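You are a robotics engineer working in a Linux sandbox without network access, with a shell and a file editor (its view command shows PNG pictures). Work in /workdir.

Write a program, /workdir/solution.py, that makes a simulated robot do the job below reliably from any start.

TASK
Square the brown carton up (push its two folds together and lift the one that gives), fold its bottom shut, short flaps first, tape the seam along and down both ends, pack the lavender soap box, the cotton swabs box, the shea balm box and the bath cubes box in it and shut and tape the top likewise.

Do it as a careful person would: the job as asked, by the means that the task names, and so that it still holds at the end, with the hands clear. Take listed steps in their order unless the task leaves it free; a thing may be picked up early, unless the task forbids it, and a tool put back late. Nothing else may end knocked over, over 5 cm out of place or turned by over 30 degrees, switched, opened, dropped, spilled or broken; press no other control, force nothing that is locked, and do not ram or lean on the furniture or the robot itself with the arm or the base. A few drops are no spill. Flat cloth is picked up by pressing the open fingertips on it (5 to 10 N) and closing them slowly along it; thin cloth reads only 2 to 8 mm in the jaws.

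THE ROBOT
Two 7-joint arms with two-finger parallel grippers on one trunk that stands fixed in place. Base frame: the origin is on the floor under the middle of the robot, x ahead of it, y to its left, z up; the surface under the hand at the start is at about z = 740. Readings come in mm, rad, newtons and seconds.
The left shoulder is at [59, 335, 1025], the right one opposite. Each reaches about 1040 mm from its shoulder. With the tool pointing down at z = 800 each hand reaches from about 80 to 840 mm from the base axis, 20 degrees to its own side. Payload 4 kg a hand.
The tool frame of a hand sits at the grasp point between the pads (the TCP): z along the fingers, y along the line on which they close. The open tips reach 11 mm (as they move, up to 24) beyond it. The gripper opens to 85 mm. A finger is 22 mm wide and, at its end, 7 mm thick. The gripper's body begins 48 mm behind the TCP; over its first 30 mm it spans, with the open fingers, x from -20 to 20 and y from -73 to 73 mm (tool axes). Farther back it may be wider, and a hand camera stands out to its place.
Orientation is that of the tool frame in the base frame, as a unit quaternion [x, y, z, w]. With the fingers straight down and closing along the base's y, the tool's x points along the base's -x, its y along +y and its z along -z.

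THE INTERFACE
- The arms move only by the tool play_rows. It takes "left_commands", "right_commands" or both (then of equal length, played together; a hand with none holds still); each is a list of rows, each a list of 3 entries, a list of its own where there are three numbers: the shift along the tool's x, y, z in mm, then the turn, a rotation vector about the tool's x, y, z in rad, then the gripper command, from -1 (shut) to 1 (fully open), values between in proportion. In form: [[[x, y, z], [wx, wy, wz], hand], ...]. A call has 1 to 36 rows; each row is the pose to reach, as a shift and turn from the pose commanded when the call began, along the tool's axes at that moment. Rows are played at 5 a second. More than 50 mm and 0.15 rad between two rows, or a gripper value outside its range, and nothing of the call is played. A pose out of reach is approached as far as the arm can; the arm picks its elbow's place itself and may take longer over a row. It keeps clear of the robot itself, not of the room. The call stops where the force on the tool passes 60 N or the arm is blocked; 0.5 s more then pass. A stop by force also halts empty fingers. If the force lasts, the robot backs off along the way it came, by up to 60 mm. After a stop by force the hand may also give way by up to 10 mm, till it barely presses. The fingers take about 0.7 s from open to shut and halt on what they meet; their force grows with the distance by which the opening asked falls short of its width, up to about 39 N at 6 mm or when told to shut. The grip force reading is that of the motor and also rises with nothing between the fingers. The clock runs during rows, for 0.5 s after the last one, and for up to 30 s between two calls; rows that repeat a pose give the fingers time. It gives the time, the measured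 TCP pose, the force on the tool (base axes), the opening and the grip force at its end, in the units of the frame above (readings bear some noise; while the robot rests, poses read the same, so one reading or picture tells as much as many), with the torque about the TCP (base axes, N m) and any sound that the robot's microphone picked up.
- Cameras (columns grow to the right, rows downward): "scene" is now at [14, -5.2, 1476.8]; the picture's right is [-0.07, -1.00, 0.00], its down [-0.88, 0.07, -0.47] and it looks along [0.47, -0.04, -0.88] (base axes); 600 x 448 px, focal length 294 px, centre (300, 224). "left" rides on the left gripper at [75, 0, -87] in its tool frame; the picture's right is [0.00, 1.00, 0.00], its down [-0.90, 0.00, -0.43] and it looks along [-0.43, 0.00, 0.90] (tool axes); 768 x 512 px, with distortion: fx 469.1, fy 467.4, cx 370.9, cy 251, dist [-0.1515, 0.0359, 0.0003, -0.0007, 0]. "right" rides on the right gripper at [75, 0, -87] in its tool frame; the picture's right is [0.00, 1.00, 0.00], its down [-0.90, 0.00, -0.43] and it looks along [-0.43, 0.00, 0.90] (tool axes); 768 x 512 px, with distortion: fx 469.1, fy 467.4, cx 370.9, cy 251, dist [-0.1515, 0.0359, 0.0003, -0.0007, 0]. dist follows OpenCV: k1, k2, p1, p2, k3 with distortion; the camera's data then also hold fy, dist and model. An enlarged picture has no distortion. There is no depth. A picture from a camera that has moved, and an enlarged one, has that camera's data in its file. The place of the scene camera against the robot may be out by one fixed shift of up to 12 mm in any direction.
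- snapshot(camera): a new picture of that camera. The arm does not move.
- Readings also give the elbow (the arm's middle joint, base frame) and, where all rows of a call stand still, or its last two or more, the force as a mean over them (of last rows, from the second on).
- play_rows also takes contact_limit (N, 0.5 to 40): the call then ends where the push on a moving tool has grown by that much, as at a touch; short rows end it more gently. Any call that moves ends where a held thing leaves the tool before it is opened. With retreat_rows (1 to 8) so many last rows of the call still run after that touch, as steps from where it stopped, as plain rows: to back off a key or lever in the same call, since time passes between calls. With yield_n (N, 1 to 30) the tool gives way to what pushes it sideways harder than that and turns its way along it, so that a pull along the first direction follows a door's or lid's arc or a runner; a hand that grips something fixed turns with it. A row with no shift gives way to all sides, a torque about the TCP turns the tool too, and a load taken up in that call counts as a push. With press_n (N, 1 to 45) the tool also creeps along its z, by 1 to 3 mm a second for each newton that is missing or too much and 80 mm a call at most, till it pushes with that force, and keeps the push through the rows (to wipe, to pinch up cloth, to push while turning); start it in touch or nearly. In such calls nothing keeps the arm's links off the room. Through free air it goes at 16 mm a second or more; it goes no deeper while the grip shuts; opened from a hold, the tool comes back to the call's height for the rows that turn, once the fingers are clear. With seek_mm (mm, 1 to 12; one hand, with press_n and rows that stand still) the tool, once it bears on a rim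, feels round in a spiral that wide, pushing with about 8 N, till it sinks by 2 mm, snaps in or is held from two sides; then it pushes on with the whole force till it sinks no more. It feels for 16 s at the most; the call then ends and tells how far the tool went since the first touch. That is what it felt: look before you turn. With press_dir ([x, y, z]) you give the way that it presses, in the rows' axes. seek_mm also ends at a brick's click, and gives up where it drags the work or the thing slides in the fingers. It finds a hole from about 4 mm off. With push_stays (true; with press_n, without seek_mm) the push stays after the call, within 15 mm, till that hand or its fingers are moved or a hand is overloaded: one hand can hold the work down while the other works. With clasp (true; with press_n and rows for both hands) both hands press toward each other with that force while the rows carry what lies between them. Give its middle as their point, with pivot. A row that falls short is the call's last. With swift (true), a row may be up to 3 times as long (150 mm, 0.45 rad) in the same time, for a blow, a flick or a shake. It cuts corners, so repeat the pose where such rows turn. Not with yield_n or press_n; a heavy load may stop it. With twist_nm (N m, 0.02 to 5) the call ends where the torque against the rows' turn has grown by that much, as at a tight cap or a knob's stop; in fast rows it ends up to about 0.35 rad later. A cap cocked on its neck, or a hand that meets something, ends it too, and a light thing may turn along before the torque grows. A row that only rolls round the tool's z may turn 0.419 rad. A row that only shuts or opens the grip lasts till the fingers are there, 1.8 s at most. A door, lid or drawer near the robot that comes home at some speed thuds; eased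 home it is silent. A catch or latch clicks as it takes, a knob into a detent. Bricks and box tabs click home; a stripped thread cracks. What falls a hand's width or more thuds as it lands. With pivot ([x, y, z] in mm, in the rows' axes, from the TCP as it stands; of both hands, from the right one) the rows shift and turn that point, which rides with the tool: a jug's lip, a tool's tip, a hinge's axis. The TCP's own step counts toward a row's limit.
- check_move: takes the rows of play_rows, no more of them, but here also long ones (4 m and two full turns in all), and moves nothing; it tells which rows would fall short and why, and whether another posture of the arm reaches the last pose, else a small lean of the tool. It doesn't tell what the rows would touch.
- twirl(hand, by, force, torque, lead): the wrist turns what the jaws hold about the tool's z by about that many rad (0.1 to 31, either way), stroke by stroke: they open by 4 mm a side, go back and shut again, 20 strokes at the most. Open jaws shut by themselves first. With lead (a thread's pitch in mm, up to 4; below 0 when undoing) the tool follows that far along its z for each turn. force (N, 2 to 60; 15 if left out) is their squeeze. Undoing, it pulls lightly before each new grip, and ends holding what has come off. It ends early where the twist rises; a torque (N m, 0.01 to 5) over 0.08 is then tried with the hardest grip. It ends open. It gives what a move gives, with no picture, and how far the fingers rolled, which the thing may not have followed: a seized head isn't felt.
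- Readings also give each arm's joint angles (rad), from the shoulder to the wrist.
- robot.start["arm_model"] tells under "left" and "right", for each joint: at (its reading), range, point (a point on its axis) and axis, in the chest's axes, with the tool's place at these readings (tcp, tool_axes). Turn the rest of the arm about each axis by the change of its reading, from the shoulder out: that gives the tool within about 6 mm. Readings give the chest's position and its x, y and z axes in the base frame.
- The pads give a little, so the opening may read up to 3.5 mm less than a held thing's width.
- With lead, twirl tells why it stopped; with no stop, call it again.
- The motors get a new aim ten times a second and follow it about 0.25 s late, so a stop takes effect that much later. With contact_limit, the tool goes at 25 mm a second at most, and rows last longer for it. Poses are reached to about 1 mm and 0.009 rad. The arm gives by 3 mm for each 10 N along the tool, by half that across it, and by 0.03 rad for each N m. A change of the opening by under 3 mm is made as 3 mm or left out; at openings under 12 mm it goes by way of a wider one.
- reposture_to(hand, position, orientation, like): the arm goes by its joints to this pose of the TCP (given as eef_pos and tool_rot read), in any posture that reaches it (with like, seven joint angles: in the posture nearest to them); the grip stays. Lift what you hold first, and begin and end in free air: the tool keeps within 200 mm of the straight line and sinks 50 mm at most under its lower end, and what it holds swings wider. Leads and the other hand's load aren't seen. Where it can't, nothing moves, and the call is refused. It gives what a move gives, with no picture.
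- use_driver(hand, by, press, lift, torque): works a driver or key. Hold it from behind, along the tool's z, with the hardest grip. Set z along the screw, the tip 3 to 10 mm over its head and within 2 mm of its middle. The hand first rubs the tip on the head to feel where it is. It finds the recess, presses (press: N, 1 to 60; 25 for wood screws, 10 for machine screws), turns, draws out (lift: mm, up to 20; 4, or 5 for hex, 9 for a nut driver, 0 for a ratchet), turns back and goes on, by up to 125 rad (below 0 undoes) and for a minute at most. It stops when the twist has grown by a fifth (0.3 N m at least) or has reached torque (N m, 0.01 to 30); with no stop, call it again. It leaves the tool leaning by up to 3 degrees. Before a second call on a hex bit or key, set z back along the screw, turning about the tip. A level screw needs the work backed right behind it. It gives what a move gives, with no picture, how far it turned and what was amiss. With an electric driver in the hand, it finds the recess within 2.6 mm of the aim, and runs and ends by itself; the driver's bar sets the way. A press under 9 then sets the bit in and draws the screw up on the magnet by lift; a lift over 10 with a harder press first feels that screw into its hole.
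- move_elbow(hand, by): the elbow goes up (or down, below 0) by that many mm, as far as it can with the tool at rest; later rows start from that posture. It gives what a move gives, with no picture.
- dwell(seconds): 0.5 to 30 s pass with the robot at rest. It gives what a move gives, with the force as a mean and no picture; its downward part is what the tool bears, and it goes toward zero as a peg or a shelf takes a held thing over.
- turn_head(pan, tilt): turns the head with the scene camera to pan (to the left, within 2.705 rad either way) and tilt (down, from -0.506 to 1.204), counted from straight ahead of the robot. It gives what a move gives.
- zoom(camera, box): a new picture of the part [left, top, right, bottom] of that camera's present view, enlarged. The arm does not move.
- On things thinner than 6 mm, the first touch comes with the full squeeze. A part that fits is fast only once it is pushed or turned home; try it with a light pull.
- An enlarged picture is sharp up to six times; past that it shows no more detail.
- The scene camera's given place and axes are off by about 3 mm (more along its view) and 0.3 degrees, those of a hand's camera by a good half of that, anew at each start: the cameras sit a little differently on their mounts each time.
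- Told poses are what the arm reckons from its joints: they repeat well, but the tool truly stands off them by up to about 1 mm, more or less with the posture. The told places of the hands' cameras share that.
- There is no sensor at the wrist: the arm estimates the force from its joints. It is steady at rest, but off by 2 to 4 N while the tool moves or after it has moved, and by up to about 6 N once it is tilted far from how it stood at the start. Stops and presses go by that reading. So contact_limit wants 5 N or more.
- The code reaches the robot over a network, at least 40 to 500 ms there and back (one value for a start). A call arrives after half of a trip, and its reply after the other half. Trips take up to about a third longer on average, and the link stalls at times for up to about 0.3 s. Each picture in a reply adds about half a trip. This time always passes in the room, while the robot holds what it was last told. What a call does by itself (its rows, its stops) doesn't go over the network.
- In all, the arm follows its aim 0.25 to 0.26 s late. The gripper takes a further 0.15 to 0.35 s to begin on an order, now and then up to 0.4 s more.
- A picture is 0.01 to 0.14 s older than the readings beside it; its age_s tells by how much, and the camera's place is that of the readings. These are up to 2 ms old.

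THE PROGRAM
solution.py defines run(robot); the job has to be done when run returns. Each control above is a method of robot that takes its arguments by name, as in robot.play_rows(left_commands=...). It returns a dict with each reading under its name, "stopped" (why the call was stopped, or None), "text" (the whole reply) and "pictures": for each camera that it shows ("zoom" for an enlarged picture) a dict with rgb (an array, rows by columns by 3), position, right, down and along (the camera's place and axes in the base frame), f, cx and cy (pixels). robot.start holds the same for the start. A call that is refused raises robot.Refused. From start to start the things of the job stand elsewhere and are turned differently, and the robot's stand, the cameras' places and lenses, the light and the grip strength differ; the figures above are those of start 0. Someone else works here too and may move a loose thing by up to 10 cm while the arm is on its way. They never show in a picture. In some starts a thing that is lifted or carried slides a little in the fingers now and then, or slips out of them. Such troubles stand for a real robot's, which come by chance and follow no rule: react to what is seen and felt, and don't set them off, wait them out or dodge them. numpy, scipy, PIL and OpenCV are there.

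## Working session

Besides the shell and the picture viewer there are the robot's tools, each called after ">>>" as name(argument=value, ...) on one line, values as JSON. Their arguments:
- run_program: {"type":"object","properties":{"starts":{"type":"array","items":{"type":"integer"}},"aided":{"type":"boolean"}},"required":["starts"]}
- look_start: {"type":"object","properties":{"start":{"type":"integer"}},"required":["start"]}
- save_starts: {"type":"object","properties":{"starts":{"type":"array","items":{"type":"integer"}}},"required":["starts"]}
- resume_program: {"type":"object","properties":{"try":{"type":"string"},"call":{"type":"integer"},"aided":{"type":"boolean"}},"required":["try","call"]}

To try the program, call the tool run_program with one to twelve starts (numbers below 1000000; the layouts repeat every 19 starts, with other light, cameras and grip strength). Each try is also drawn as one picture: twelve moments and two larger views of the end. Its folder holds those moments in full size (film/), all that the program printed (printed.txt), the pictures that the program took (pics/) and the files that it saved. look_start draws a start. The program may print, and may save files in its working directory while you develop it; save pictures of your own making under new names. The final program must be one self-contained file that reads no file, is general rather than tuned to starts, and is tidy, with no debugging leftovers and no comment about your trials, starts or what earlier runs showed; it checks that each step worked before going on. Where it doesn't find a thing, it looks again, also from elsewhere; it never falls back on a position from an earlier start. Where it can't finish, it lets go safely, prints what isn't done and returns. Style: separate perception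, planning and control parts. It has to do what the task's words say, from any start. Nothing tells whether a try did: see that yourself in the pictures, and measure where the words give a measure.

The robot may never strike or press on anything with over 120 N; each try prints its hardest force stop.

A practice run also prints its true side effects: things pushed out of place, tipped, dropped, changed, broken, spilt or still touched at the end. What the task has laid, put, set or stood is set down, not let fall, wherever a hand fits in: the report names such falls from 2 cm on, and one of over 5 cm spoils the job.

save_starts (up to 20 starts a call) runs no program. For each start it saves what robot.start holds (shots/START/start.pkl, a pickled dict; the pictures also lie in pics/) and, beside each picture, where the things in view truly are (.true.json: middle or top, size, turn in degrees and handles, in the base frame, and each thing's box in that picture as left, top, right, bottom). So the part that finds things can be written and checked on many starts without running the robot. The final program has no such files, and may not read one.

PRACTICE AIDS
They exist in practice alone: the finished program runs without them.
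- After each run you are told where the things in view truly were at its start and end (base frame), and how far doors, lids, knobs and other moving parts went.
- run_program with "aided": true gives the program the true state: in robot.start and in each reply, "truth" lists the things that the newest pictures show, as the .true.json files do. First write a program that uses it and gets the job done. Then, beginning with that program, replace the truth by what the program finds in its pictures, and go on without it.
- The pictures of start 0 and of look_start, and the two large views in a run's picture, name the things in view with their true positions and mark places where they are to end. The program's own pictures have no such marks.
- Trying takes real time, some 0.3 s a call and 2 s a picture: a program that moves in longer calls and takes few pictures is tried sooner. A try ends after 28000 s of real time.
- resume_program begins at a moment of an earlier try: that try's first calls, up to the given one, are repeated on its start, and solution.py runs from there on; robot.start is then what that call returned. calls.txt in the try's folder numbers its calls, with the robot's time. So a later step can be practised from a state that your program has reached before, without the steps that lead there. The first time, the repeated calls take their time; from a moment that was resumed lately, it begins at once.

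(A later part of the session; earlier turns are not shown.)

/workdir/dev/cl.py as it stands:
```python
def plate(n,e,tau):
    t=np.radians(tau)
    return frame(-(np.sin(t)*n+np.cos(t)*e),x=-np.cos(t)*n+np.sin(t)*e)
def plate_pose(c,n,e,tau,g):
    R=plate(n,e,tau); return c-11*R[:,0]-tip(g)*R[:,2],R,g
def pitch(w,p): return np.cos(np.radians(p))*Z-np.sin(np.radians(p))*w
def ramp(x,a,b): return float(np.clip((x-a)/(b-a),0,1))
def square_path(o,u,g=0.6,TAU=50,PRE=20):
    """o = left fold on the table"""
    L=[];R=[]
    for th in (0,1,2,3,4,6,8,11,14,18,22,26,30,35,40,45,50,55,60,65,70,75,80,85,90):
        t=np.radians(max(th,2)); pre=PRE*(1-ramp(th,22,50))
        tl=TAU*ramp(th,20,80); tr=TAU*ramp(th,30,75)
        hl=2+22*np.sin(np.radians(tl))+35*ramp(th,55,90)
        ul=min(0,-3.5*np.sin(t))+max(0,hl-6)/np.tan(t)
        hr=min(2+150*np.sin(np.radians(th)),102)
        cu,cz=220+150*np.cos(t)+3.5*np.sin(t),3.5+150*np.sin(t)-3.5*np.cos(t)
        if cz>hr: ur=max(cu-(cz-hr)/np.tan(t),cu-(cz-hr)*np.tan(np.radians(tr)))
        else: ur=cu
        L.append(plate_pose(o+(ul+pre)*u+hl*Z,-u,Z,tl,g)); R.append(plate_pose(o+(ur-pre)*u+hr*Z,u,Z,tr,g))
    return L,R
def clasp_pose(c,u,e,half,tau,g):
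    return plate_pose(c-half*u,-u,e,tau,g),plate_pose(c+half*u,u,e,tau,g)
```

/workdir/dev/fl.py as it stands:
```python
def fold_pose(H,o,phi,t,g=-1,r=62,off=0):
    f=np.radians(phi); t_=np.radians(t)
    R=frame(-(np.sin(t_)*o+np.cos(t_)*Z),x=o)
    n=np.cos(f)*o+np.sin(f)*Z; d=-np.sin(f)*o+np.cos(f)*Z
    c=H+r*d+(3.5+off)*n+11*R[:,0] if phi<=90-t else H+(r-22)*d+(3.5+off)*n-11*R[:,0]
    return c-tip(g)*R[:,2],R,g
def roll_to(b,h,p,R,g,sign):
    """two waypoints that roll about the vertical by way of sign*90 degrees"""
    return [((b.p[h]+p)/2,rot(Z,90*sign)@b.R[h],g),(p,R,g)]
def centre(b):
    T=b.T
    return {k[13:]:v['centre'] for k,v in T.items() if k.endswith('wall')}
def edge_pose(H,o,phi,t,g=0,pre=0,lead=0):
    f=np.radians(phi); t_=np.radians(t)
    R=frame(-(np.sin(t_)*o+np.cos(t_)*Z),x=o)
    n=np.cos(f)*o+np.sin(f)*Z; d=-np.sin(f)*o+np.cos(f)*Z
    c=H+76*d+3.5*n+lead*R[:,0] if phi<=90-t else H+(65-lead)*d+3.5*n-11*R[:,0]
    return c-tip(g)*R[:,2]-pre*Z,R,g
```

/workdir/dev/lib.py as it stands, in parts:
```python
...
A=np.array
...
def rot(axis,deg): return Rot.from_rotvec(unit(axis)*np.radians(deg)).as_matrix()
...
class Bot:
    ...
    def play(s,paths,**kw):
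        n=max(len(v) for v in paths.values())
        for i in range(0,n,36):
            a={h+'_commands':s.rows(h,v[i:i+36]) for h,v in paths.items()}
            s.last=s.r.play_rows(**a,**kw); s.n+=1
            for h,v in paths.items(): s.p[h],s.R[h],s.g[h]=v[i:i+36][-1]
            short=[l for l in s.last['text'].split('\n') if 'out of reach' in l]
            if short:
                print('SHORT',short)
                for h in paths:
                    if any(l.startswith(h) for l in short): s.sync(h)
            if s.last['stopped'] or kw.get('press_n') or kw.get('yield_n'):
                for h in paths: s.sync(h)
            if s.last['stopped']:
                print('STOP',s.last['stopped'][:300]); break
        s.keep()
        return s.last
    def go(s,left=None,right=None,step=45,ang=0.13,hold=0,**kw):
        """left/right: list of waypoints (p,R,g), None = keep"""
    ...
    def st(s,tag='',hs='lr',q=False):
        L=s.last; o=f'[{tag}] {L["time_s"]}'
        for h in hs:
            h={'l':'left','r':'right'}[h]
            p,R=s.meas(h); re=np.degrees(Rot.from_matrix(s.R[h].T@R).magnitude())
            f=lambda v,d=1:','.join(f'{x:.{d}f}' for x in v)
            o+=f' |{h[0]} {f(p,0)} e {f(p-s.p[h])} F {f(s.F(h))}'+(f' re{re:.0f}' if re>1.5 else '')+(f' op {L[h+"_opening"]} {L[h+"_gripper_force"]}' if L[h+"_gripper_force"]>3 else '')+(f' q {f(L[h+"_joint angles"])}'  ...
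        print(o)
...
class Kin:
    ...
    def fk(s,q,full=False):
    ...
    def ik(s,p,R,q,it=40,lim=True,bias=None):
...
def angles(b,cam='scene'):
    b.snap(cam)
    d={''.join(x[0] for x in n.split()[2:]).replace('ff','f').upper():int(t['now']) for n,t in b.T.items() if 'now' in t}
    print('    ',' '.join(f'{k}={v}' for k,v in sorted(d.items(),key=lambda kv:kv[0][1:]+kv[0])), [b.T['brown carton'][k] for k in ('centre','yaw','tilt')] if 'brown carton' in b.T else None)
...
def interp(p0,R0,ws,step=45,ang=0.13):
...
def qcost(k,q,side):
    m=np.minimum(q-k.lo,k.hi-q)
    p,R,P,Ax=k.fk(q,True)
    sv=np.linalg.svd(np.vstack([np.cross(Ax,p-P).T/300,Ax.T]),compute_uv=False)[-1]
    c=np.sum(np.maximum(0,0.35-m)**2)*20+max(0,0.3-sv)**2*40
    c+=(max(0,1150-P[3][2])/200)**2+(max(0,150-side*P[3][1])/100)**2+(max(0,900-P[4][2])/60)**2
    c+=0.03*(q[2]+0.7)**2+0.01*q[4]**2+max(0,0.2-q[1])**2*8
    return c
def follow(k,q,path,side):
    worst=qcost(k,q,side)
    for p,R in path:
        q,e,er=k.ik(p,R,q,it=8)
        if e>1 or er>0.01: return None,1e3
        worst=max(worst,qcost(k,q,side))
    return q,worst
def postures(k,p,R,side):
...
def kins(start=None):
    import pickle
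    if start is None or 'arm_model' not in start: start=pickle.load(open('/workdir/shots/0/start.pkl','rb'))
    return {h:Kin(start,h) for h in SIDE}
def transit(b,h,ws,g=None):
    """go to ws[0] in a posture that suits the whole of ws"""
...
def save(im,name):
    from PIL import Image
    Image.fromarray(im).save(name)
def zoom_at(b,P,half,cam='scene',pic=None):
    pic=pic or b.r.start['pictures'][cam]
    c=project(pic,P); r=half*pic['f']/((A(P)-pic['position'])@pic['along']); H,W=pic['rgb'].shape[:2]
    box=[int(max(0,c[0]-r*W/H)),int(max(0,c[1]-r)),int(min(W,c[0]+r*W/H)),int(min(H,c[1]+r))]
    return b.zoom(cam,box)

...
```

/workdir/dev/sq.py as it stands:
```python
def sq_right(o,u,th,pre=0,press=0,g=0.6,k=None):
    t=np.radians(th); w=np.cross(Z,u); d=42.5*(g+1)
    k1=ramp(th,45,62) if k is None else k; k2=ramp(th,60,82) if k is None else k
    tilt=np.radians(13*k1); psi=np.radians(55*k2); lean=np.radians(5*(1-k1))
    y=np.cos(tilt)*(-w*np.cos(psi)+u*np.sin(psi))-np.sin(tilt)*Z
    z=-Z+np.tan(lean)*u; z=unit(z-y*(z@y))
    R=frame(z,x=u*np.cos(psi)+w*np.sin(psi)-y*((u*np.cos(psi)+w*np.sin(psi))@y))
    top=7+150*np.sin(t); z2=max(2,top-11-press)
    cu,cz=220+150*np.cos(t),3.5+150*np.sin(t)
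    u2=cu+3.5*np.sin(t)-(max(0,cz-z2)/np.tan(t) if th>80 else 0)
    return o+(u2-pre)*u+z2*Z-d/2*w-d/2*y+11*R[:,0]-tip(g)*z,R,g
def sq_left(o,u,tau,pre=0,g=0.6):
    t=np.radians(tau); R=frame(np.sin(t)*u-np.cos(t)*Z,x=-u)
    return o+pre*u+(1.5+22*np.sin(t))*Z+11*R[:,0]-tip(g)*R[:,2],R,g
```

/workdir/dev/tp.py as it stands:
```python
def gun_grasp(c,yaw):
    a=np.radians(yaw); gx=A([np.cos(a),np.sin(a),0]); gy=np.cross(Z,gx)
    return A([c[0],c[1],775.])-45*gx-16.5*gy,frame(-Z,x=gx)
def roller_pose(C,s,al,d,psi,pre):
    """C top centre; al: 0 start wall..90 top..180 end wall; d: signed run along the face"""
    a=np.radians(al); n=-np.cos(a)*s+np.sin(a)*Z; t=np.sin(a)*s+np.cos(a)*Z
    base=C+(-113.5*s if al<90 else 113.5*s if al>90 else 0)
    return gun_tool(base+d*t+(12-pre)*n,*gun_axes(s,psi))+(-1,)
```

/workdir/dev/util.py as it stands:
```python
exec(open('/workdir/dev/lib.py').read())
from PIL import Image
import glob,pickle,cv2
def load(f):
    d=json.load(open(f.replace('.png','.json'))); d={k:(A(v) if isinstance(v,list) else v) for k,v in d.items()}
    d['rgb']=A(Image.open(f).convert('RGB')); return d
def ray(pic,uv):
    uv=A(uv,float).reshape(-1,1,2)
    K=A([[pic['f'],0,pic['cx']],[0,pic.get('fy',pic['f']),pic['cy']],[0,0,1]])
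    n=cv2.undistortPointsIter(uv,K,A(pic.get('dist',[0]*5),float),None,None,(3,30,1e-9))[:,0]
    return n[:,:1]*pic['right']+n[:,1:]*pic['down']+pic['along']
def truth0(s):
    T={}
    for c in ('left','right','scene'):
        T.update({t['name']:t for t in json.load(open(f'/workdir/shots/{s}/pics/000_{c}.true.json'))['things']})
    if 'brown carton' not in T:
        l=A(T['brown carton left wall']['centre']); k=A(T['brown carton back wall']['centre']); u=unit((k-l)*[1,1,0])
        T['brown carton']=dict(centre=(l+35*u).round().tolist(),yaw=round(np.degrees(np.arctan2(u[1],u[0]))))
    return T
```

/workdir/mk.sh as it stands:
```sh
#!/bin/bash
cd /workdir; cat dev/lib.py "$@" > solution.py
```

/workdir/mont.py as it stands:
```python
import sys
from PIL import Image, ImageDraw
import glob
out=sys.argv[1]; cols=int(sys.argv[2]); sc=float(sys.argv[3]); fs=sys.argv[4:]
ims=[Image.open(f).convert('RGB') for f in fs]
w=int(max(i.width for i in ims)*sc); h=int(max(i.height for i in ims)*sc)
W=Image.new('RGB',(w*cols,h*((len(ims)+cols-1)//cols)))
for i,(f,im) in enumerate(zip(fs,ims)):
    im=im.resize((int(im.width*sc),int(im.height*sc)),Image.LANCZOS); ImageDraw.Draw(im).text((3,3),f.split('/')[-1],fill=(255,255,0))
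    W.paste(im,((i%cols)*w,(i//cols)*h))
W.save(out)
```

>>> resume_program(try="runs/029_start0", call=47, aided=true)

```text
start 0: the program crashed; ended at 185 s after 29 calls; force stops 0; side effects: care carton back bottom is still touched; care carton front bottom is still touched; wp gun is still touched; picture: runs/034_start0/film.png
truly, at the start (base frame, mm): brown carton middle [529.0, -145.0, 742.0], turned -95.0 degrees; lavender soap box middle [592.0, 80.0, 761.0], turned 34.0 degrees; brown carton inside top [484.0, -141.0, 818.0], turned -95.0 degrees; cotton swabs box middle [592.0, 238.0, 764.0], turned 34.0 degrees; shea balm box middle [666.0, 131.0, 764.0], turned 34.0 degrees; bath cubes box middle [518.0, 187.0, 762.0], turned 34.0 degrees; grey goods tray middle [592.0, 159.0, 746.0], turned 34.0 degrees; brown carton left wall middle [532.0, -110.0, 748.0], turned to 2.0 degrees (shut 90.0, open 0.0); brown carton back wall middle [515.0, -294.0, 751.0], turned to 178.0 degrees (shut 90.0, open 0.0); brown carton front bottom flap middle [440.0, -136.0, 742.0], turned to 0.0 degrees (shut 90.0, open 0.0); brown carton left bottom flap middle [448.0, -102.0, 748.0], turned to 0.0 degrees (shut 90.0, open 0.0); brown carton back bottom flap middle [426.0, -286.0, 751.0], turned to 0.0 degrees (shut 90.0, open 0.0); brown carton front top flap middle [617.0, -153.0, 742.0], turned to 0.0 degrees (shut 90.0, open 0.0); brown carton left top flap middle [617.0, -118.0, 748.0], turned to 0.0 degrees (shut 90.0, open 0.0); brown carton back top flap middle [603.0, -303.0, 751.0], turned to 0.0 degrees (shut 90.0, open 0.0); carton leaflet middle [877.0, -251.0, 873.0], turned -92.0 degrees
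truly, at the end (base frame, mm): brown carton middle [437.0, -341.0, 866.0], turned 0.0 degrees; lavender soap box middle [592.0, 80.0, 761.0], turned 34.0 degrees; bath cubes box middle [518.0, 187.0, 762.0], turned 34.0 degrees; brown carton left bottom flap middle [367.0, -265.0, 913.0], turned to 89.6 degrees (shut 90.0, open 0.0); brown carton front bottom flap middle [437.0, -302.0, 919.0], turned to 86.9 degrees (shut 90.0, open 0.0); brown carton back bottom flap middle [444.0, -225.0, 919.0], turned to 87.5 degrees (shut 90.0, open 0.0); red tape gun middle [726.0, -355.0, 1074.0], turned -4.0 degrees; brown carton left wall middle [329.0, -264.0, 866.0], turned to 87.4 degrees (shut 90.0, open 0.0); brown carton back wall middle [444.0, -187.0, 866.0], turned to 92.6 degrees (shut 90.0, open 0.0); brown carton right bottom flap middle [514.0, -262.0, 913.0], turned to 89.6 degrees (shut 90.0, open 0.0); brown carton left top flap middle [329.0, -264.0, 782.0], turned to -0.0 degrees (shut 90.0, open 0.0); brown carton right wall middle [552.0, -264.0, 866.0], turned to 87.4 degrees (shut 90.0, open 0.0); brown carton front top flap middle [437.0, -339.0, 778.0], turned to 1.7 degrees (shut 90.0, open 0.0); brown carton back top flap middle [444.0, -188.0, 778.0], turned to 1.5 degrees (shut 90.0, open 0.0); brown carton right top flap middle [552.0, -264.0, 782.0], turned to -0.0 degrees (shut 90.0, open 0.0); carton leaflet middle [877.0, -251.0, 873.0], turned -92.0 degrees
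truly, parts that move: brown carton left wall turns from 90 (shut) to 0 (open) degrees: 2 at the start, 2 to 88.6 on the way, 87.4 at the end; brown carton back wall turns from 90 (shut) to 0 (open) degrees: 178 at the start, 91.4 to 178 on the way, 92.6 at the end; brown carton front bottom flap turns from 90 (shut) to 0 (open) degrees: 0 at the start, -0.4 to 86.9 on the way, 86.9 at the end; brown carton left bottom flap turns from 90 (shut) to 0 (open) degrees: 0 at the start, 0 to 94.1 on the way, 89.6 at the end; brown carton back bottom flap turns from 90 (shut) to 0 (open) degrees: 0 at the start, 0 to 87.5 on the way, 87.5 at the end; brown carton front top flap turns from 90 (shut) to 0 (open) degrees: 0 at the start, 0 to 2.8 on the way, 1.7 at the end; brown carton left top flap turns from 90 (shut) to 0 (open) degrees: 0 at the start, 0 to 0 on the way, -0 at the end; brown carton back top flap turns from 90 (shut) to 0 (open) degrees: 0 at the start, 0 to 1.5 on the way, 1.5 at the end
28.0, -260.0, 866.0], 'right wall': [552.0, -261.0, 866.0], 'back wall': [444.0, -184.0, 866.0]}
SHORT ['left hand out of reach, approached as far as the arm can: row 3 (row 3: joint 4, 6 at its end (1 is at the shoulder); short by 29.0 mm and 0.0 rad)']
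[first] 150.4 |l 440,-226,922 e 0.5,0.0,0.0 F -0.8,-0.3,2.9 |r 440,-293,947 e 0.2,1.1,2.3 F 1.1,1.2,5.7
     BBF=0 FBF=85 LBF=93 RBF=93 BTF=0 FTF=2 LTF=0 RTF=0 BW=92 LW=87 RW=87 [[437.0, -340.0, 866.0], 0.0, 90]
SHORT ['left hand out of reach, approached as far as the arm can: row 5 (row 5: joint 4 at its end (1 is at the shoulder); short by 8.0 mm and 0.0 rad)']
[both] 162.9 |l 440,-238,948 e -0.1,-1.7,3.4 F -0.9,-1.9,5.3 |r 440,-294,946 e 0.2,0.8,1.7 F 1.5,0.9,4.3
     BBF=85 FBF=86 LBF=89 RBF=89 BTF=1 FTF=2 LTF=0 BW=92 LW=87 RW=87 [[437.0, -340.0, 866.0], 0.0, 90]
     BBF=44 FBF=50 LBF=88 RBF=88 BTF=1 FTF=1 LTF=0 BW=92 LW=87 RW=87 [[437.0, -341.0, 866.0], 0.0, 90]
{'back wall': [444.0, -187.0, 866.0], 'left wall': [329.0, -264.0, 866.0], 'right wall': [552.0, -264.0, 866.0]}
[held] 178.7 |l 386,-266,939 e 1.2,-1.5,7.4 F -0.7,1.4,11.7 op 73.1 4.3 q 1.1,0.9,-0.4,0.9,0.7,1.3,-1.4 |r 499,-574,775 e -0.2,-0.1,-0.3 F 1.5,-1.6,0.9 op 22.0 38.8 q -0.6,0.8,-0.1,1.6,0.1,0.7,0.4
     BBF=86 FBF=86 LBF=89 RBF=89 BTF=1 FTF=1 LTF=0 RTF=0 BW=92 LW=87 RW=87 [[437.0, -341.0, 866.0], 0.0, 90]
SHORT ['right hand out of reach, approached as far as the arm can: row 12 (row 12: joint 6 at its end (1 is at the shoulder); short by 2.0 mm and 0.052 rad)']
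Traceback (most recent call last):
  File "solution.py", line 327, in run
    b.go(right=[(a[0]+A([-60,-100,100]),rot(X,50)@R),(a[0]+A([0,-60,40]),a[1]),a],step=30,ang=0.1,hold=2); b.st('near',q=True)
    ~~~~^^^^^^^^^^^^^^^^^^^^^^^^^^^^^^^^^^^^^^^^^^^^^^^^^^^^^^^^^^^^^^^^^^^^^^^^^^^^^^^^^^^^^^^^^^^^^^^^^
  File "solution.py", line 75, in go
    return s.play(paths,**kw)
           ~~~~~~^^^^^^^^^^^^
  File "solution.py", line 44, in play
    s.last=s.r.play_rows(**a,**kw); s.n+=1
           ~~~~~~~~~~~~~^^^^^^^^^^
Refused: row 1 steps farther than a row can; nothing moved
```

```bash
cd /workdir; tail -5 runs/034_start0/calls.txt; python3 - <<'E'
s=open('dev/lib.py').read()
s=s.replace("""                print('STOP',s.last['stopped'][:300]); break
""","""                print('STOP',s.last['stopped'][:300]); break
            if short: break
""")
open('dev/lib.py','w').write(s)
E
cat > dev/e19.py <<'E'
def run(robot):
    b=Bot(robot); C=b.mem['C']; cam=b.mem['cam']; s=-X
    rp=lambda *a: roller_pose(C,s,*a)
    P0,P1=-30,20
    a=rp(0,-55,P0,-15)
    b.go(left=(b.p['left']-Z*2,))
    transit(b,'right',[(a[0]+A([-10,-100,50]),a[1]),a,rp(0,0,P0,0),rp(90,-110,P1,0),rp(90,110,P1,0),rp(180,0,60,0),rp(180,55,60,0)])
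    b.go(right=a,step=20,hold=2); b.st('near',q=True)
    b.go(right=rp(0,-55,P0,6),step=4,hold=2); b.st('touch'); angles(b)
    b.go(right=rp(0,-28,P0,6),step=5,hold=2); b.st('up1')
    b.go(right=rp(0,0,P0,6),step=5,hold=2); b.st('up2')
    b.go(right=[rp(al,0,P0+(P1-P0)*al/90,5-al/45) for al in np.linspace(0,89.9,10)],step=30,ang=0.1,hold=2); b.st('corner'); angles(b)
    b.go(right=rp(90,-80,P1,3),step=5,hold=2); b.st('top'); print([l for l in b.last['text'].split('\n') if l[:5] not in ('left_','right','chest')])
    save(zoom_at(b,C+Z*30,150,pic=cam)['rgb'],'/workdir/v/a.png'); print([k for k in b.T if 'carton' not in k])
E
./mk.sh dev/cl.py dev/sq.py dev/fl.py dev/tp.py dev/e19.py
```

```text
71 175.2 s play_rows
72 178.7 s play_rows
73 178.9 s snapshot
74 181.4 s play_rows
75 184.6 s play_rows
```

>>> resume_program(try="runs/034_start0", call=75, aided=true)

```text
start 0: the program crashed; ended at 185 s after 0 calls; force stops 0; side effects: care carton back bottom is still touched; care carton front bottom is still touched; wp gun is still touched; picture: runs/035_start0/film.png
truly, at the start (base frame, mm): brown carton middle [529.0, -145.0, 742.0], turned -95.0 degrees; lavender soap box middle [592.0, 80.0, 761.0], turned 34.0 degrees; brown carton inside top [484.0, -141.0, 818.0], turned -95.0 degrees; cotton swabs box middle [592.0, 238.0, 764.0], turned 34.0 degrees; shea balm box middle [666.0, 131.0, 764.0], turned 34.0 degrees; bath cubes box middle [518.0, 187.0, 762.0], turned 34.0 degrees; grey goods tray middle [592.0, 159.0, 746.0], turned 34.0 degrees; brown carton left wall middle [532.0, -110.0, 748.0], turned to 2.0 degrees (shut 90.0, open 0.0); brown carton back wall middle [515.0, -294.0, 751.0], turned to 178.0 degrees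 (shut 90.0, open 0.0); brown carton front bottom flap middle [440.0, -136.0, 742.0], turned to 0.0 degrees (shut 90.0, open 0.0); brown carton left bottom flap middle [448.0, -102.0, 748.0], turned to 0.0 degrees (shut 90.0, open 0.0); brown carton back bottom flap middle [426.0, -286.0, 751.0], turned to 0.0 degrees (shut 90.0, open 0.0); brown carton front top flap middle [617.0, -153.0, 742.0], turned to 0.0 degrees (shut 90.0, open 0.0); brown carton left top flap middle [617.0, -118.0, 748.0], turned to 0.0 degrees (shut 90.0, open 0.0); brown carton back top flap middle [603.0, -303.0, 751.0], turned to 0.0 degrees (shut 90.0, open 0.0); carton leaflet middle [877.0, -251.0, 873.0], turned -92.0 degrees
truly, at the end (base frame, mm): brown carton middle [437.0, -341.0, 866.0], turned 0.0 degrees; lavender soap box middle [592.0, 80.0, 761.0], turned 34.0 degrees; bath cubes box middle [518.0, 187.0, 762.0], turned 34.0 degrees; brown carton left bottom flap middle [367.0, -265.0, 913.0], turned to 89.6 degrees (shut 90.0, open 0.0); brown carton front bottom flap middle [437.0, -302.0, 919.0], turned to 86.9 degrees (shut 90.0, open 0.0); brown carton back bottom flap middle [444.0, -225.0, 919.0], turned to 87.5 degrees (shut 90.0, open 0.0); red tape gun middle [726.0, -355.0, 1073.0], turned -4.0 degrees; brown carton left wall middle [329.0, -264.0, 866.0], turned to 87.4 degrees (shut 90.0, open 0.0); brown carton back wall middle [444.0, -187.0, 866.0], turned to 92.6 degrees (shut 90.0, open 0.0); brown carton right bottom flap middle [514.0, -262.0, 913.0], turned to 89.6 degrees (shut 90.0, open 0.0); brown carton left top flap middle [329.0, -264.0, 782.0], turned to -0.0 degrees (shut 90.0, open 0.0); brown carton right wall middle [552.0, -264.0,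 866.0], turned to 87.4 degrees (shut 90.0, open 0.0); brown carton front top flap middle [437.0, -339.0, 778.0], turned to 1.7 degrees (shut 90.0, open 0.0); brown carton back top flap middle [444.0, -188.0, 778.0], turned to 1.5 degrees (shut 90.0, open 0.0); brown carton right top flap middle [552.0, -264.0, 782.0], turned to -0.0 degrees (shut 90.0, open 0.0); carton leaflet middle [877.0, -251.0, 873.0], turned -92.0 degrees
truly, parts that move: brown carton left wall turns from 90 (shut) to 0 (open) degrees: 2 at the start, 2 to 88.6 on the way, 87.4 at the end; brown carton back wall turns from 90 (shut) to 0 (open) degrees: 178 at the start, 91.4 to 178 on the way, 92.6 at the end; brown carton front bottom flap turns from 90 (shut) to 0 (open) degrees: 0 at the start, -0.4 to 86.9 on the way, 86.9 at the end; brown carton left bottom flap turns from 90 (shut) to 0 (open) degrees: 0 at the start, 0 to 94.1 on the way, 89.6 at the end; brown carton back bottom flap turns from 90 (shut) to 0 (open) degrees: 0 at the start, 0 to 87.5 on the way, 87.5 at the end; brown carton front top flap turns from 90 (shut) to 0 (open) degrees: 0 at the start, 0 to 2.8 on the way, 1.7 at the end; brown carton left top flap turns from 90 (shut) to 0 (open) degrees: 0 at the start, 0 to 0 on the way, -0 at the end; brown carton back top flap turns from 90 (shut) to 0 (open) degrees: 0 at the start, 0 to 1.5 on the way, 1.5 at the end
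Traceback (most recent call last):
  File "solution.py", line 297, in run
    b=Bot(robot); C=b.mem['C']; cam=b.mem['cam']; s=-X
  File "solution.py", line 28, in __init__
    f=min(fs,key=lambda f:(round(abs(float(f[19:].split('_')[0])-me[0]),1),-os.path.getmtime(f)))
ValueError: min() iterable argument is empty
```

>>> resume_program(try="runs/034_start0", call=74, aided=true)

```text
start 0: the program ran to its end; ended at 206 s after 11 calls; force stops 0; side effects: care carton back bottom is still touched; care carton front bottom is still touched; picture: runs/036_start0/film.png
truly, at the start (base frame, mm): brown carton middle [529.0, -145.0, 742.0], turned -95.0 degrees; lavender soap box middle [592.0, 80.0, 761.0], turned 34.0 degrees; brown carton inside top [484.0, -141.0, 818.0], turned -95.0 degrees; cotton swabs box middle [592.0, 238.0, 764.0], turned 34.0 degrees; shea balm box middle [666.0, 131.0, 764.0], turned 34.0 degrees; bath cubes box middle [518.0, 187.0, 762.0], turned 34.0 degrees; grey goods tray middle [592.0, 159.0, 746.0], turned 34.0 degrees; brown carton left wall middle [532.0, -110.0, 748.0], turned to 2.0 degrees (shut 90.0, open 0.0); brown carton back wall middle [515.0, -294.0, 751.0], turned to 178.0 degrees (shut 90.0, open 0.0); brown carton front bottom flap middle [440.0, -136.0, 742.0], turned to 0.0 degrees (shut 90.0, open 0.0); brown carton left bottom flap middle [448.0, -102.0, 748.0], turned to 0.0 degrees (shut 90.0, open 0.0); brown carton back bottom flap middle [426.0, -286.0, 751.0], turned to 0.0 degrees (shut 90.0, open 0.0); brown carton front top flap middle [617.0, -153.0, 742.0], turned to 0.0 degrees (shut 90.0, open 0.0); brown carton left top flap middle [617.0, -118.0, 748.0], turned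 to 0.0 degrees (shut 90.0, open 0.0); brown carton back top flap middle [603.0, -303.0, 751.0], turned to 0.0 degrees (shut 90.0, open 0.0); carton leaflet middle [877.0, -251.0, 873.0], turned -92.0 degrees
truly, at the end (base frame, mm): brown carton middle [437.0, -341.0, 866.0], turned 0.0 degrees; lavender soap box middle [592.0, 80.0, 761.0], turned 34.0 degrees; bath cubes box middle [518.0, 187.0, 762.0], turned 34.0 degrees; brown carton left bottom flap middle [367.0, -266.0, 914.0], turned to 89.5 degrees (shut 90.0, open 0.0); brown carton front bottom flap middle [437.0, -303.0, 923.0], turned to 80.7 degrees (shut 90.0, open 0.0); brown carton back bottom flap middle [444.0, -225.0, 922.0], turned to 83.0 degrees (shut 90.0, open 0.0); brown carton left wall middle [329.0, -264.0, 866.0], turned to 87.4 degrees (shut 90.0, open 0.0); brown carton back wall middle [444.0, -187.0, 866.0], turned to 92.6 degrees (shut 90.0, open 0.0); brown carton right bottom flap middle [514.0, -262.0, 914.0], turned to 89.5 degrees (shut 90.0, open 0.0); brown carton left top flap middle [329.0, -264.0, 782.0], turned to -0.0 degrees (shut 90.0, open 0.0); brown carton right wall middle [552.0, -264.0, 866.0], turned to 87.4 degrees (shut 90.0, open 0.0); brown carton front top flap middle [437.0, -340.0, 778.0], turned to 1.9 degrees (shut 90.0, open 0.0); brown carton back top flap middle [444.0, -188.0, 778.0], turned to 1.3 degrees (shut 90.0, open 0.0); brown carton right top flap middle [552.0, -264.0, 782.0], turned to -0.0 degrees (shut 90.0, open 0.0); red tape gun middle [554.0, -568.0, 769.0], turned -14.0 degrees
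truly, parts that move: brown carton left wall turns from 90 (shut) to 0 (open) degrees: 2 at the start, 2 to 88.6 on the way, 87.4 at the end; brown carton back wall turns from 90 (shut) to 0 (open) degrees: 178 at the start, 91.4 to 178 on the way, 92.6 at the end; brown carton front bottom flap turns from 90 (shut) to 0 (open) degrees: 0 at the start, -0.4 to 86.1 on the way, 80.7 at the end; brown carton left bottom flap turns from 90 (shut) to 0 (open) degrees: 0 at the start, 0 to 94.1 on the way, 89.5 at the end; brown carton back bottom flap turns from 90 (shut) to 0 (open) degrees: 0 at the start, 0 to 86.8 on the way, 83 at the end; brown carton front top flap turns from 90 (shut) to 0 (open) degrees: 0 at the start, 0 to 2.8 on the way, 1.9 at the end; brown carton left top flap turns from 90 (shut) to 0 (open) degrees: 0 at the start, 0 to 0 on the way, -0 at the end; brown carton back top flap turns from 90 (shut) to 0 (open) degrees: 0 at the start, 0 to 1.6 on the way, 1.3 at the end
state restored 181.4_385.8_-573.3.pkl [ 182.   385.7 -574. ]
transit right 2.31 1000.0 [-0.6  1.5 -1.1  0.3 -0.5  1.9 -2. ]
[near] 193.2 |l 386,-266,942 e 1.1,-2.3,12.5 F -0.3,0.6,8.5 q 1.1,0.9,-0.4,0.9,0.7,1.3,-1.4 |r 702,-270,1012 e -0.5,0.3,0.2 F 0.7,-0.5,-0.5 op 0.0 31.6 q -0.6,1.5,-1.1,0.7,-0.5,1.6,-1.9
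[touch] 195.5 |l 386,-266,942 e 1.1,-2.3,12.5 F -0.3,0.6,8.5 |r 682,-269,1013 e 0.4,0.7,0.8 F 0.3,-0.5,-0.2 op 0.0 30.8
     BBF=83 FBF=80 LBF=89 RBF=89 BTF=1 FTF=1 LTF=0 RTF=0 BW=92 LW=87 RW=87 [[437.0, -341.0, 866.0], 0.0, 90]
[up1] 198.0 |l 386,-266,942 e 1.1,-2.3,12.5 F -0.3,0.6,8.5 op 73.8 3.5 |r 681,-270,1039 e -0.1,0.1,0.4 F -0.2,-0.6,-0.1 op 0.0 31.1
[up2] 200.2 |l 386,-266,942 e 1.1,-2.3,12.5 F -0.3,0.5,8.5 |r 682,-270,1067 e 0.0,0.2,0.3 F -0.1,-1.7,-1.5 op 0.0 31.0
[corner] 203.2 |l 386,-266,942 e 1.1,-2.3,12.5 F -0.4,0.6,8.5 op 73.8 3.6 |r 520,-269,1117 e -0.2,0.8,0.1 F 1.7,-0.7,-0.9 op 0.0 31.4
     BBF=83 FBF=80 LBF=89 RBF=89 BTF=1 FTF=1 LTF=0 RTF=0 BW=92 LW=87 RW=87 [[437.0, -341.0, 866.0], 0.0, 90]
[top] 205.9 |l 386,-266,942 e 1.1,-2.3,12.5 F -0.2,0.4,8.5 |r 486,-270,1117 e -0.4,0.2,0.4 F 1.0,-0.7,0.0 op 0.0 31.5
['time_s: 205.9', 'head pan, tilt: [-0.075, 1.079]']
['lavender soap box', 'bath cubes box', 'red tape gun']
```

```bash
cd /workdir; tail -14 runs/036_start0/calls.txt | tr '\n' ' '; ls runs/036_start0/film; python3 mont.py v/a.png 3 0.7 $(ls runs/036_start0/film/* | head -6)
```

```text
72 178.7 s play_rows 73 178.9 s snapshot 74 182.0 s play_rows 75 182.9 s play_rows 76 191.0 s reposture_to 77 193.2 s play_rows 78 195.5 s play_rows 79 195.6 s snapshot 80 198.0 s play_rows 81 200.2 s play_rows 82 203.2 s play_rows 83 203.4 s snapshot 84 205.9 s play_rows 85 206.0 s zoom 00_115s.png
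01_121s.png
02_129s.png
03_137s.png
04_150s.png
05_163s.png
06_173s.png
07_183s.png
08_193s.png
09_196s.png
10_203s.png
11_206s.png
```

View /workdir/runs/036_start0/film.png

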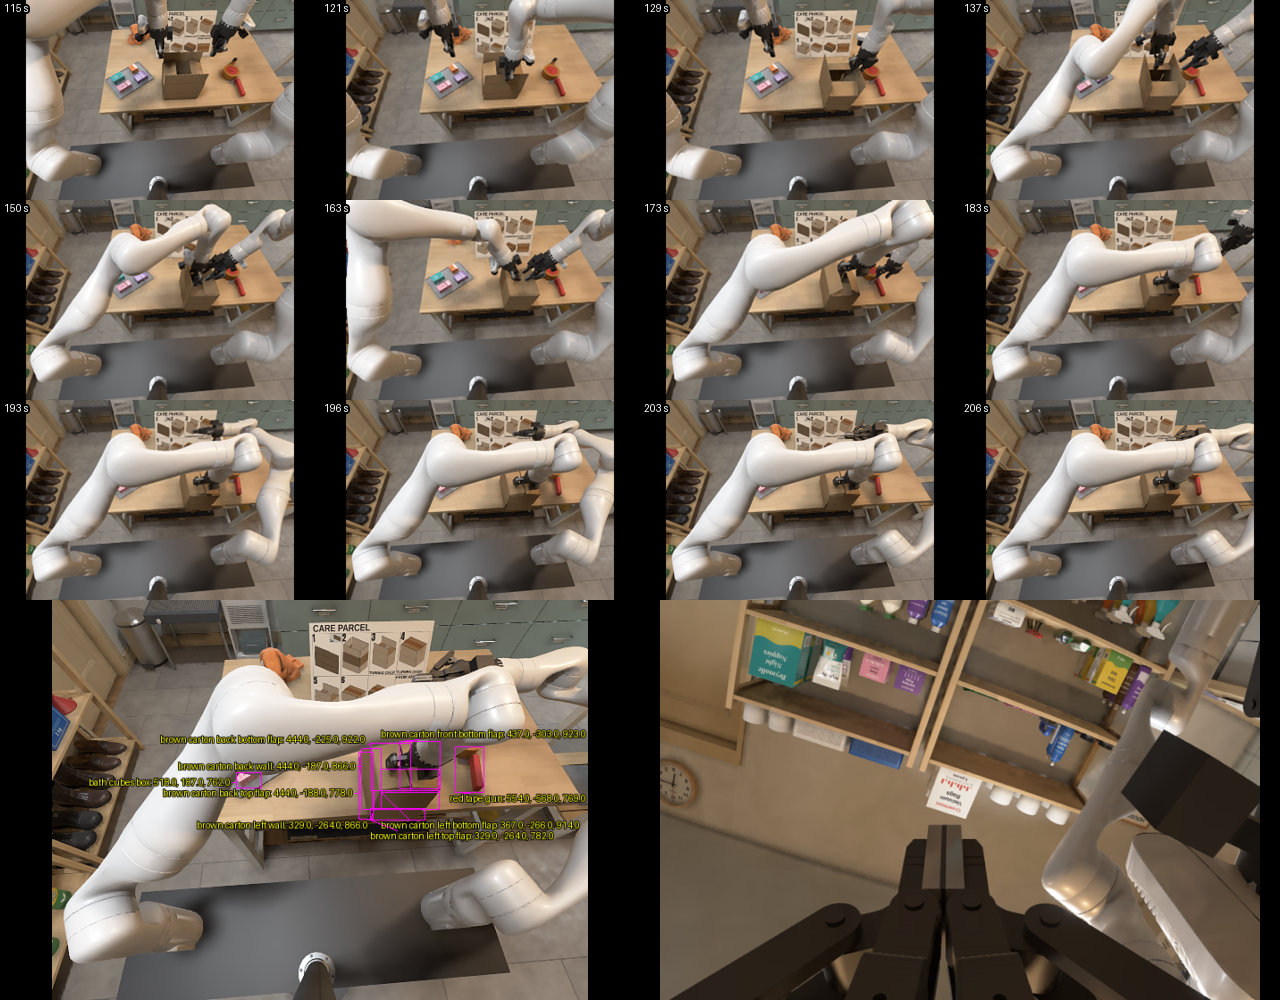

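```bash
cd /workdir; python3 - <<'E'
s=open('dev/e19.py').read()
s=s.replace("    b.go(left=(b.p['left']-Z*2,))\n","""    b.go(left=(b.p['left']-Z*2,),right=(b.p['right']+Z*250,),step=20); b.st('lifted')
    if b.last['right_opening']<10: return
""")
open('dev/e19.py','w').write(s)
E
./mk.sh dev/cl.py dev/sq.py dev/fl.py dev/tp.py dev/e19.py
```

```text
(no output)
```

>>> resume_program(try="runs/034_start0", call=73, aided=true)

```text
start 0: the program crashed; ended at 183 s after 2 calls; force stops 0; side effects: care carton back bottom is still touched; care carton front bottom is still touched; wp gun is still touched; picture: runs/037_start0/film.png
truly, at the start (base frame, mm): brown carton middle [529.0, -145.0, 742.0], turned -95.0 degrees; lavender soap box middle [592.0, 80.0, 761.0], turned 34.0 degrees; brown carton inside top [484.0, -141.0, 818.0], turned -95.0 degrees; cotton swabs box middle [592.0, 238.0, 764.0], turned 34.0 degrees; shea balm box middle [666.0, 131.0, 764.0], turned 34.0 degrees; bath cubes box middle [518.0, 187.0, 762.0], turned 34.0 degrees; grey goods tray middle [592.0, 159.0, 746.0], turned 34.0 degrees; brown carton left wall middle [532.0, -110.0, 748.0], turned to 2.0 degrees (shut 90.0, open 0.0); brown carton back wall middle [515.0, -294.0, 751.0], turned to 178.0 degrees (shut 90.0, open 0.0); brown carton front bottom flap middle [440.0, -136.0, 742.0], turned to 0.0 degrees (shut 90.0, open 0.0); brown carton left bottom flap middle [448.0, -102.0, 748.0], turned to 0.0 degrees (shut 90.0, open 0.0); brown carton back bottom flap middle [426.0, -286.0, 751.0], turned to 0.0 degrees (shut 90.0, open 0.0); brown carton front top flap middle [617.0, -153.0, 742.0], turned to 0.0 degrees (shut 90.0, open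 0.0); brown carton left top flap middle [617.0, -118.0, 748.0], turned to 0.0 degrees (shut 90.0, open 0.0); brown carton back top flap middle [603.0, -303.0, 751.0], turned to 0.0 degrees (shut 90.0, open 0.0); carton leaflet middle [877.0, -251.0, 873.0], turned -92.0 degrees
truly, at the end (base frame, mm): brown carton middle [437.0, -341.0, 866.0], turned 0.0 degrees; lavender soap box middle [592.0, 80.0, 761.0], turned 34.0 degrees; bath cubes box middle [518.0, 187.0, 762.0], turned 34.0 degrees; brown carton left bottom flap middle [367.0, -265.0, 913.0], turned to 89.7 degrees (shut 90.0, open 0.0); brown carton front bottom flap middle [437.0, -302.0, 918.0], turned to 89.3 degrees (shut 90.0, open 0.0); brown carton back bottom flap middle [444.0, -225.0, 917.0], turned to 89.9 degrees (shut 90.0, open 0.0); red tape gun middle [545.0, -558.0, 1020.0], turned -2.0 degrees; brown carton left wall middle [329.0, -264.0, 866.0], turned to 87.4 degrees (shut 90.0, open 0.0); brown carton back wall middle [444.0, -187.0, 866.0], turned to 92.6 degrees (shut 90.0, open 0.0); brown carton right bottom flap middle [514.0, -262.0, 913.0], turned to 89.7 degrees (shut 90.0, open 0.0); brown carton left top flap middle [329.0, -264.0, 782.0], turned to -0.0 degrees (shut 90.0, open 0.0); brown carton right wall middle [552.0, -264.0, 866.0], turned to 87.4 degrees (shut 90.0, open 0.0); brown carton front top flap middle [437.0, -339.0, 778.0], turned to 1.7 degrees (shut 90.0, open 0.0); brown carton back top flap middle [444.0, -188.0, 778.0], turned to 1.5 degrees (shut 90.0, open 0.0); brown carton right top flap middle [552.0, -264.0, 782.0], turned to -0.0 degrees (shut 90.0, open 0.0)
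truly, parts that move: brown carton left wall turns from 90 (shut) to 0 (open) degrees: 2 at the start, 2 to 88.6 on the way, 87.4 at the end; brown carton back wall turns from 90 (shut) to 0 (open) degrees: 178 at the start, 91.4 to 178 on the way, 92.6 at the end; brown carton front bottom flap turns from 90 (shut) to 0 (open) degrees: 0 at the start, -0.4 to 89.3 on the way, 89.3 at the end; brown carton left bottom flap turns from 90 (shut) to 0 (open) degrees: 0 at the start, 0 to 94.1 on the way, 89.7 at the end; brown carton back bottom flap turns from 90 (shut) to 0 (open) degrees: 0 at the start, 0 to 89.9 on the way, 89.9 at the end; brown carton front top flap turns from 90 (shut) to 0 (open) degrees: 0 at the start, 0 to 2.8 on the way, 1.7 at the end; brown carton left top flap turns from 90 (shut) to 0 (open) degrees: 0 at the start, 0 to 0 on the way, -0 at the end; brown carton back top flap turns from 90 (shut) to 0 (open) degrees: 0 at the start, 0 to 1.5 on the way, 1.5 at the end
state restored 178.7_385.8_-574.0.pkl [ 178.9  385.8 -573.9]
[lifted] 182.4 |l 386,-266,936 e 1.1,-1.6,6.7 F -1.4,0.4,10.8 op 73.1 3.8 |r 499,-574,1026 e -0.9,-0.1,0.5 F 1.9,-1.0,-5.5 op 22.0 39.2
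transit right 2.32 1000.0 [-0.6  1.5 -1.1  0.3 -0.5  1.9 -2. ]
Traceback (most recent call last):
  File "solution.py", line 303, in run
    transit(b,'right',[(a[0]+A([-10,-100,50]),a[1]),a,rp(0,0,P0,0),rp(90,-110,P1,0),rp(90,110,P1,0),rp(180,0,60,0),rp(180,55,60,0)])
    ~~~~~~~^^^^^^^^^^^^^^^^^^^^^^^^^^^^^^^^^^^^^^^^^^^^^^^^^^^^^^^^^^^^^^^^^^^^^^^^^^^^^^^^^^^^^^^^^^^^^^^^^^^^^^^^^^^^^^^^^^^^^^^^^
  File "solution.py", line 189, in transit
    b.last=b.r.reposture_to(hand=h,position=A(ws[0][0],float).tolist(),orientation=Rot.from_matrix(ws[0][1]).as_quat().tolist(),like=q.tolist())
           ~~~~~~~~~~~~~~~~^^^^^^^^^^^^^^^^^^^^^^^^^^^^^^^^^^^^^^^^^^^^^^^^^^^^^^^^^^^^^^^^^^^^^^^^^^^^^^^^^^^^^^^^^^^^^^^^^^^^^^^^^^^^^^^^^^^^^
Refused: it found no way there; nothing moved
```

```bash
cd /workdir; cat >> dev/lib.py <<'E'
def elbow_sim(k,q,dz):
    p,R=k.fk(q); z0=k.fk(q,True)[2][3][2]
    for i in range(300):
        pc,Rc,P,Ax=k.fk(q,True)
        if (P[3][2]-z0)*np.sign(dz)>=abs(dz): break
        n=np.linalg.svd(np.vstack([np.cross(Ax,pc-P).T/300,Ax.T]))[2][-1]
        d=(k.fk(q+0.01*n,True)[2][3][2]-P[3][2])
        q=k.ik(p,R,q+0.02*n*np.sign(d*dz))[0]
    return q
E
cat > dev/t.py <<'E'
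exec(open('/workdir/dev/util.py').read()); exec(open('/workdir/dev/cl.py').read()); exec(open('/workdir/dev/tp.py').read())
K=kins()['right']
p,R=gun_grasp((545,-559),-2); q=K.ik(p+Z*250,R,[-0.6,0.8,-0.1,1.6,0.1,0.7,0.4])[0]
C=A([440.5,-264,920.5]); s=-X; rp=lambda *a: roller_pose(C,s,*a)
a=rp(0,-55,-30,-15)
m=(A([600,-400,1080.]),rot(X,55)@R)
for dz in (0,-100,-200,-300):
    q1,c=follow(K,q,interp(p+Z*250,R,[m]),-1)
    if dz: q1=elbow_sim(K,q1,dz)
    cur=m; out=[]
    for w in [(a[0]+A([-10,-100,50]),a[1]),a,rp(0,0,-30,0),rp(90,-110,20,0),rp(90,110,20,0),rp(180,0,60,0),rp(180,55,60,0)]:
        q1,c=follow(K,q1,interp(cur[0],cur[1],[w]),-1); cur=w
        if q1 is None: out.append('X'); break
        out.append('%.1f/%.1f'%(q1[5],c))
    print(dz,out,q1)
E
python3 dev/t.py
```

```text
0 ['X'] None
-100 ['X'] None
-200 ['X'] None
-300 ['X'] None
```

```bash
cd /workdir; cat > dev/t.py <<'E'
exec(open('/workdir/dev/util.py').read()); exec(open('/workdir/dev/cl.py').read()); exec(open('/workdir/dev/tp.py').read())
np.set_printoptions(precision=2)
K=kins()['right']; print(K.lo,K.hi)
p,R=gun_grasp((545,-559),-2); q=K.ik(p+Z*250,R,[-0.6,0.8,-0.1,1.6,0.1,0.7,0.4])[0]
C=A([440.5,-264,920.5]); s=-X; rp=lambda *a: roller_pose(C,s,*a)
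a=rp(0,-55,-30,-15)
for name,w in (('start',a),('top0',rp(90,-110,20,0)),('top1',rp(90,110,20,0)),('end',rp(180,55,60,0))):
    print(name,w[0])
    for qq in sorted(postures(K,w[0],w[1],-1),key=lambda q:qcost(K,q,-1))[:5]: print('  ',qq,round(qcost(K,qq,-1),1),K.fk(qq,True)[2][3].round())
E
python3 dev/t.py
```

```text
[-3.05 -2.2  -3.05  0.03 -3.05 -2.04 -3.05] [3.05 2.2  3.05 2.53 3.05 2.04 3.05]
start [ 702.46 -270.   1011.88]
   [-0.56  1.37 -0.71  0.7  -0.8   1.66 -1.76] 0.2 [ 405. -555. 1111.]
   [-0.5   1.33 -0.46  0.71 -1.02  1.74 -1.7 ] 0.2 [ 415. -531. 1129.]
   [-0.56  1.37 -0.71  0.7   2.35 -1.67  1.38] 0.3 [ 405. -554. 1111.]
   [-0.61  1.45 -1.02  0.7  -0.51  1.59 -1.85] 0.3 [ 396. -577. 1082.]
   [-0.61  1.45 -1.01  0.69  2.62 -1.59  1.29] 0.4 [ 396. -576. 1083.]
top0 [ 516.44 -270.   1119.64]
   [-0.99  0.97 -0.92  1.54 -0.79  1.44 -0.72] 0.0 [ 242. -624. 1266.]
   [-0.82  0.84 -0.56  1.54 -0.99  1.64 -0.56] 0.0 [ 266. -562. 1309.]
   [-1.11  1.25 -1.39  1.53 -0.4   1.22 -1.05] 0.0 [ 226. -691. 1164.]
   [-0.82  0.83 -0.55  1.54  2.14 -1.65  2.58] 0.0 [ 267. -560. 1310.]
   [-0.99  0.97 -0.91  1.53  2.34 -1.45  2.43] 0.1 [ 243. -621. 1268.]
top1 [ 296.44 -270.   1119.64]
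   [-1.33  0.61 -0.71  2.15 -0.78  1.64 -0.27] 0.0 [ 111. -562. 1373.]
   [-1.61  0.95 -1.28  2.14 -0.6   1.29 -0.67] 0.0 [  37. -669. 1274.]
   [-1.64  1.24 -1.57  2.14 -0.37  1.1  -1.02] 0.0 [  21. -724. 1168.]
   [-1.6   0.92 -1.25  2.14  2.52 -1.32  2.51] 0.1 [  41. -662. 1284.]
   [-1.61  1.42 -1.74  2.14 -0.19  1.02 -1.28] 0.1 [  29. -744. 1096.]
end [ 168.62 -270.    986.96]
   [-1.84  1.23 -0.98  2.41 -0.13  1.15  0.19] 1.0 [ -53. -709. 1169.]
   [-1.48  0.93 -0.42  2.42 -0.35  1.3   0.79] 1.1 [  86. -666. 1278.]
   [-1.18  0.87 -0.02  2.43 -0.41  1.42  1.09] 1.3 [ 176. -629. 1297.]
   [-1.45  0.92 -0.39  2.42  2.79 -1.31 -2.32] 1.4 [  94. -662. 1281.]
   [-0.92  0.89  0.32  2.44 -0.43  1.53  1.34] 1.4 [ 253. -594. 1290.]
```

```bash
cd /workdir; python3 - <<'E'
s=open('dev/e19.py').read()
i=s.index("    transit("); j=s.index("\n",i)
s=s[:i]+"    b.go(right=[(A([560,-420,1150.]),rot(X,55)@b.R['right']),(a[0]+A([-50,-30,130]),rp(0,0,-10,0)[1]),(a[0]+Z*60,a[1])],step=30,ang=0.1)"+s[j:]
s=s.replace("""    b.go(left=(b.p['left']-Z*2,),right=(b.p['right']+Z*250,),step=20); b.st('lifted')
    if b.last['right_opening']<10: return
""","    b.go(left=(b.p['left']-Z*4,))\n")
open('dev/e19.py','w').write(s)
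E
./mk.sh dev/cl.py dev/sq.py dev/fl.py dev/tp.py dev/e19.py
```

```text
(no output)
```

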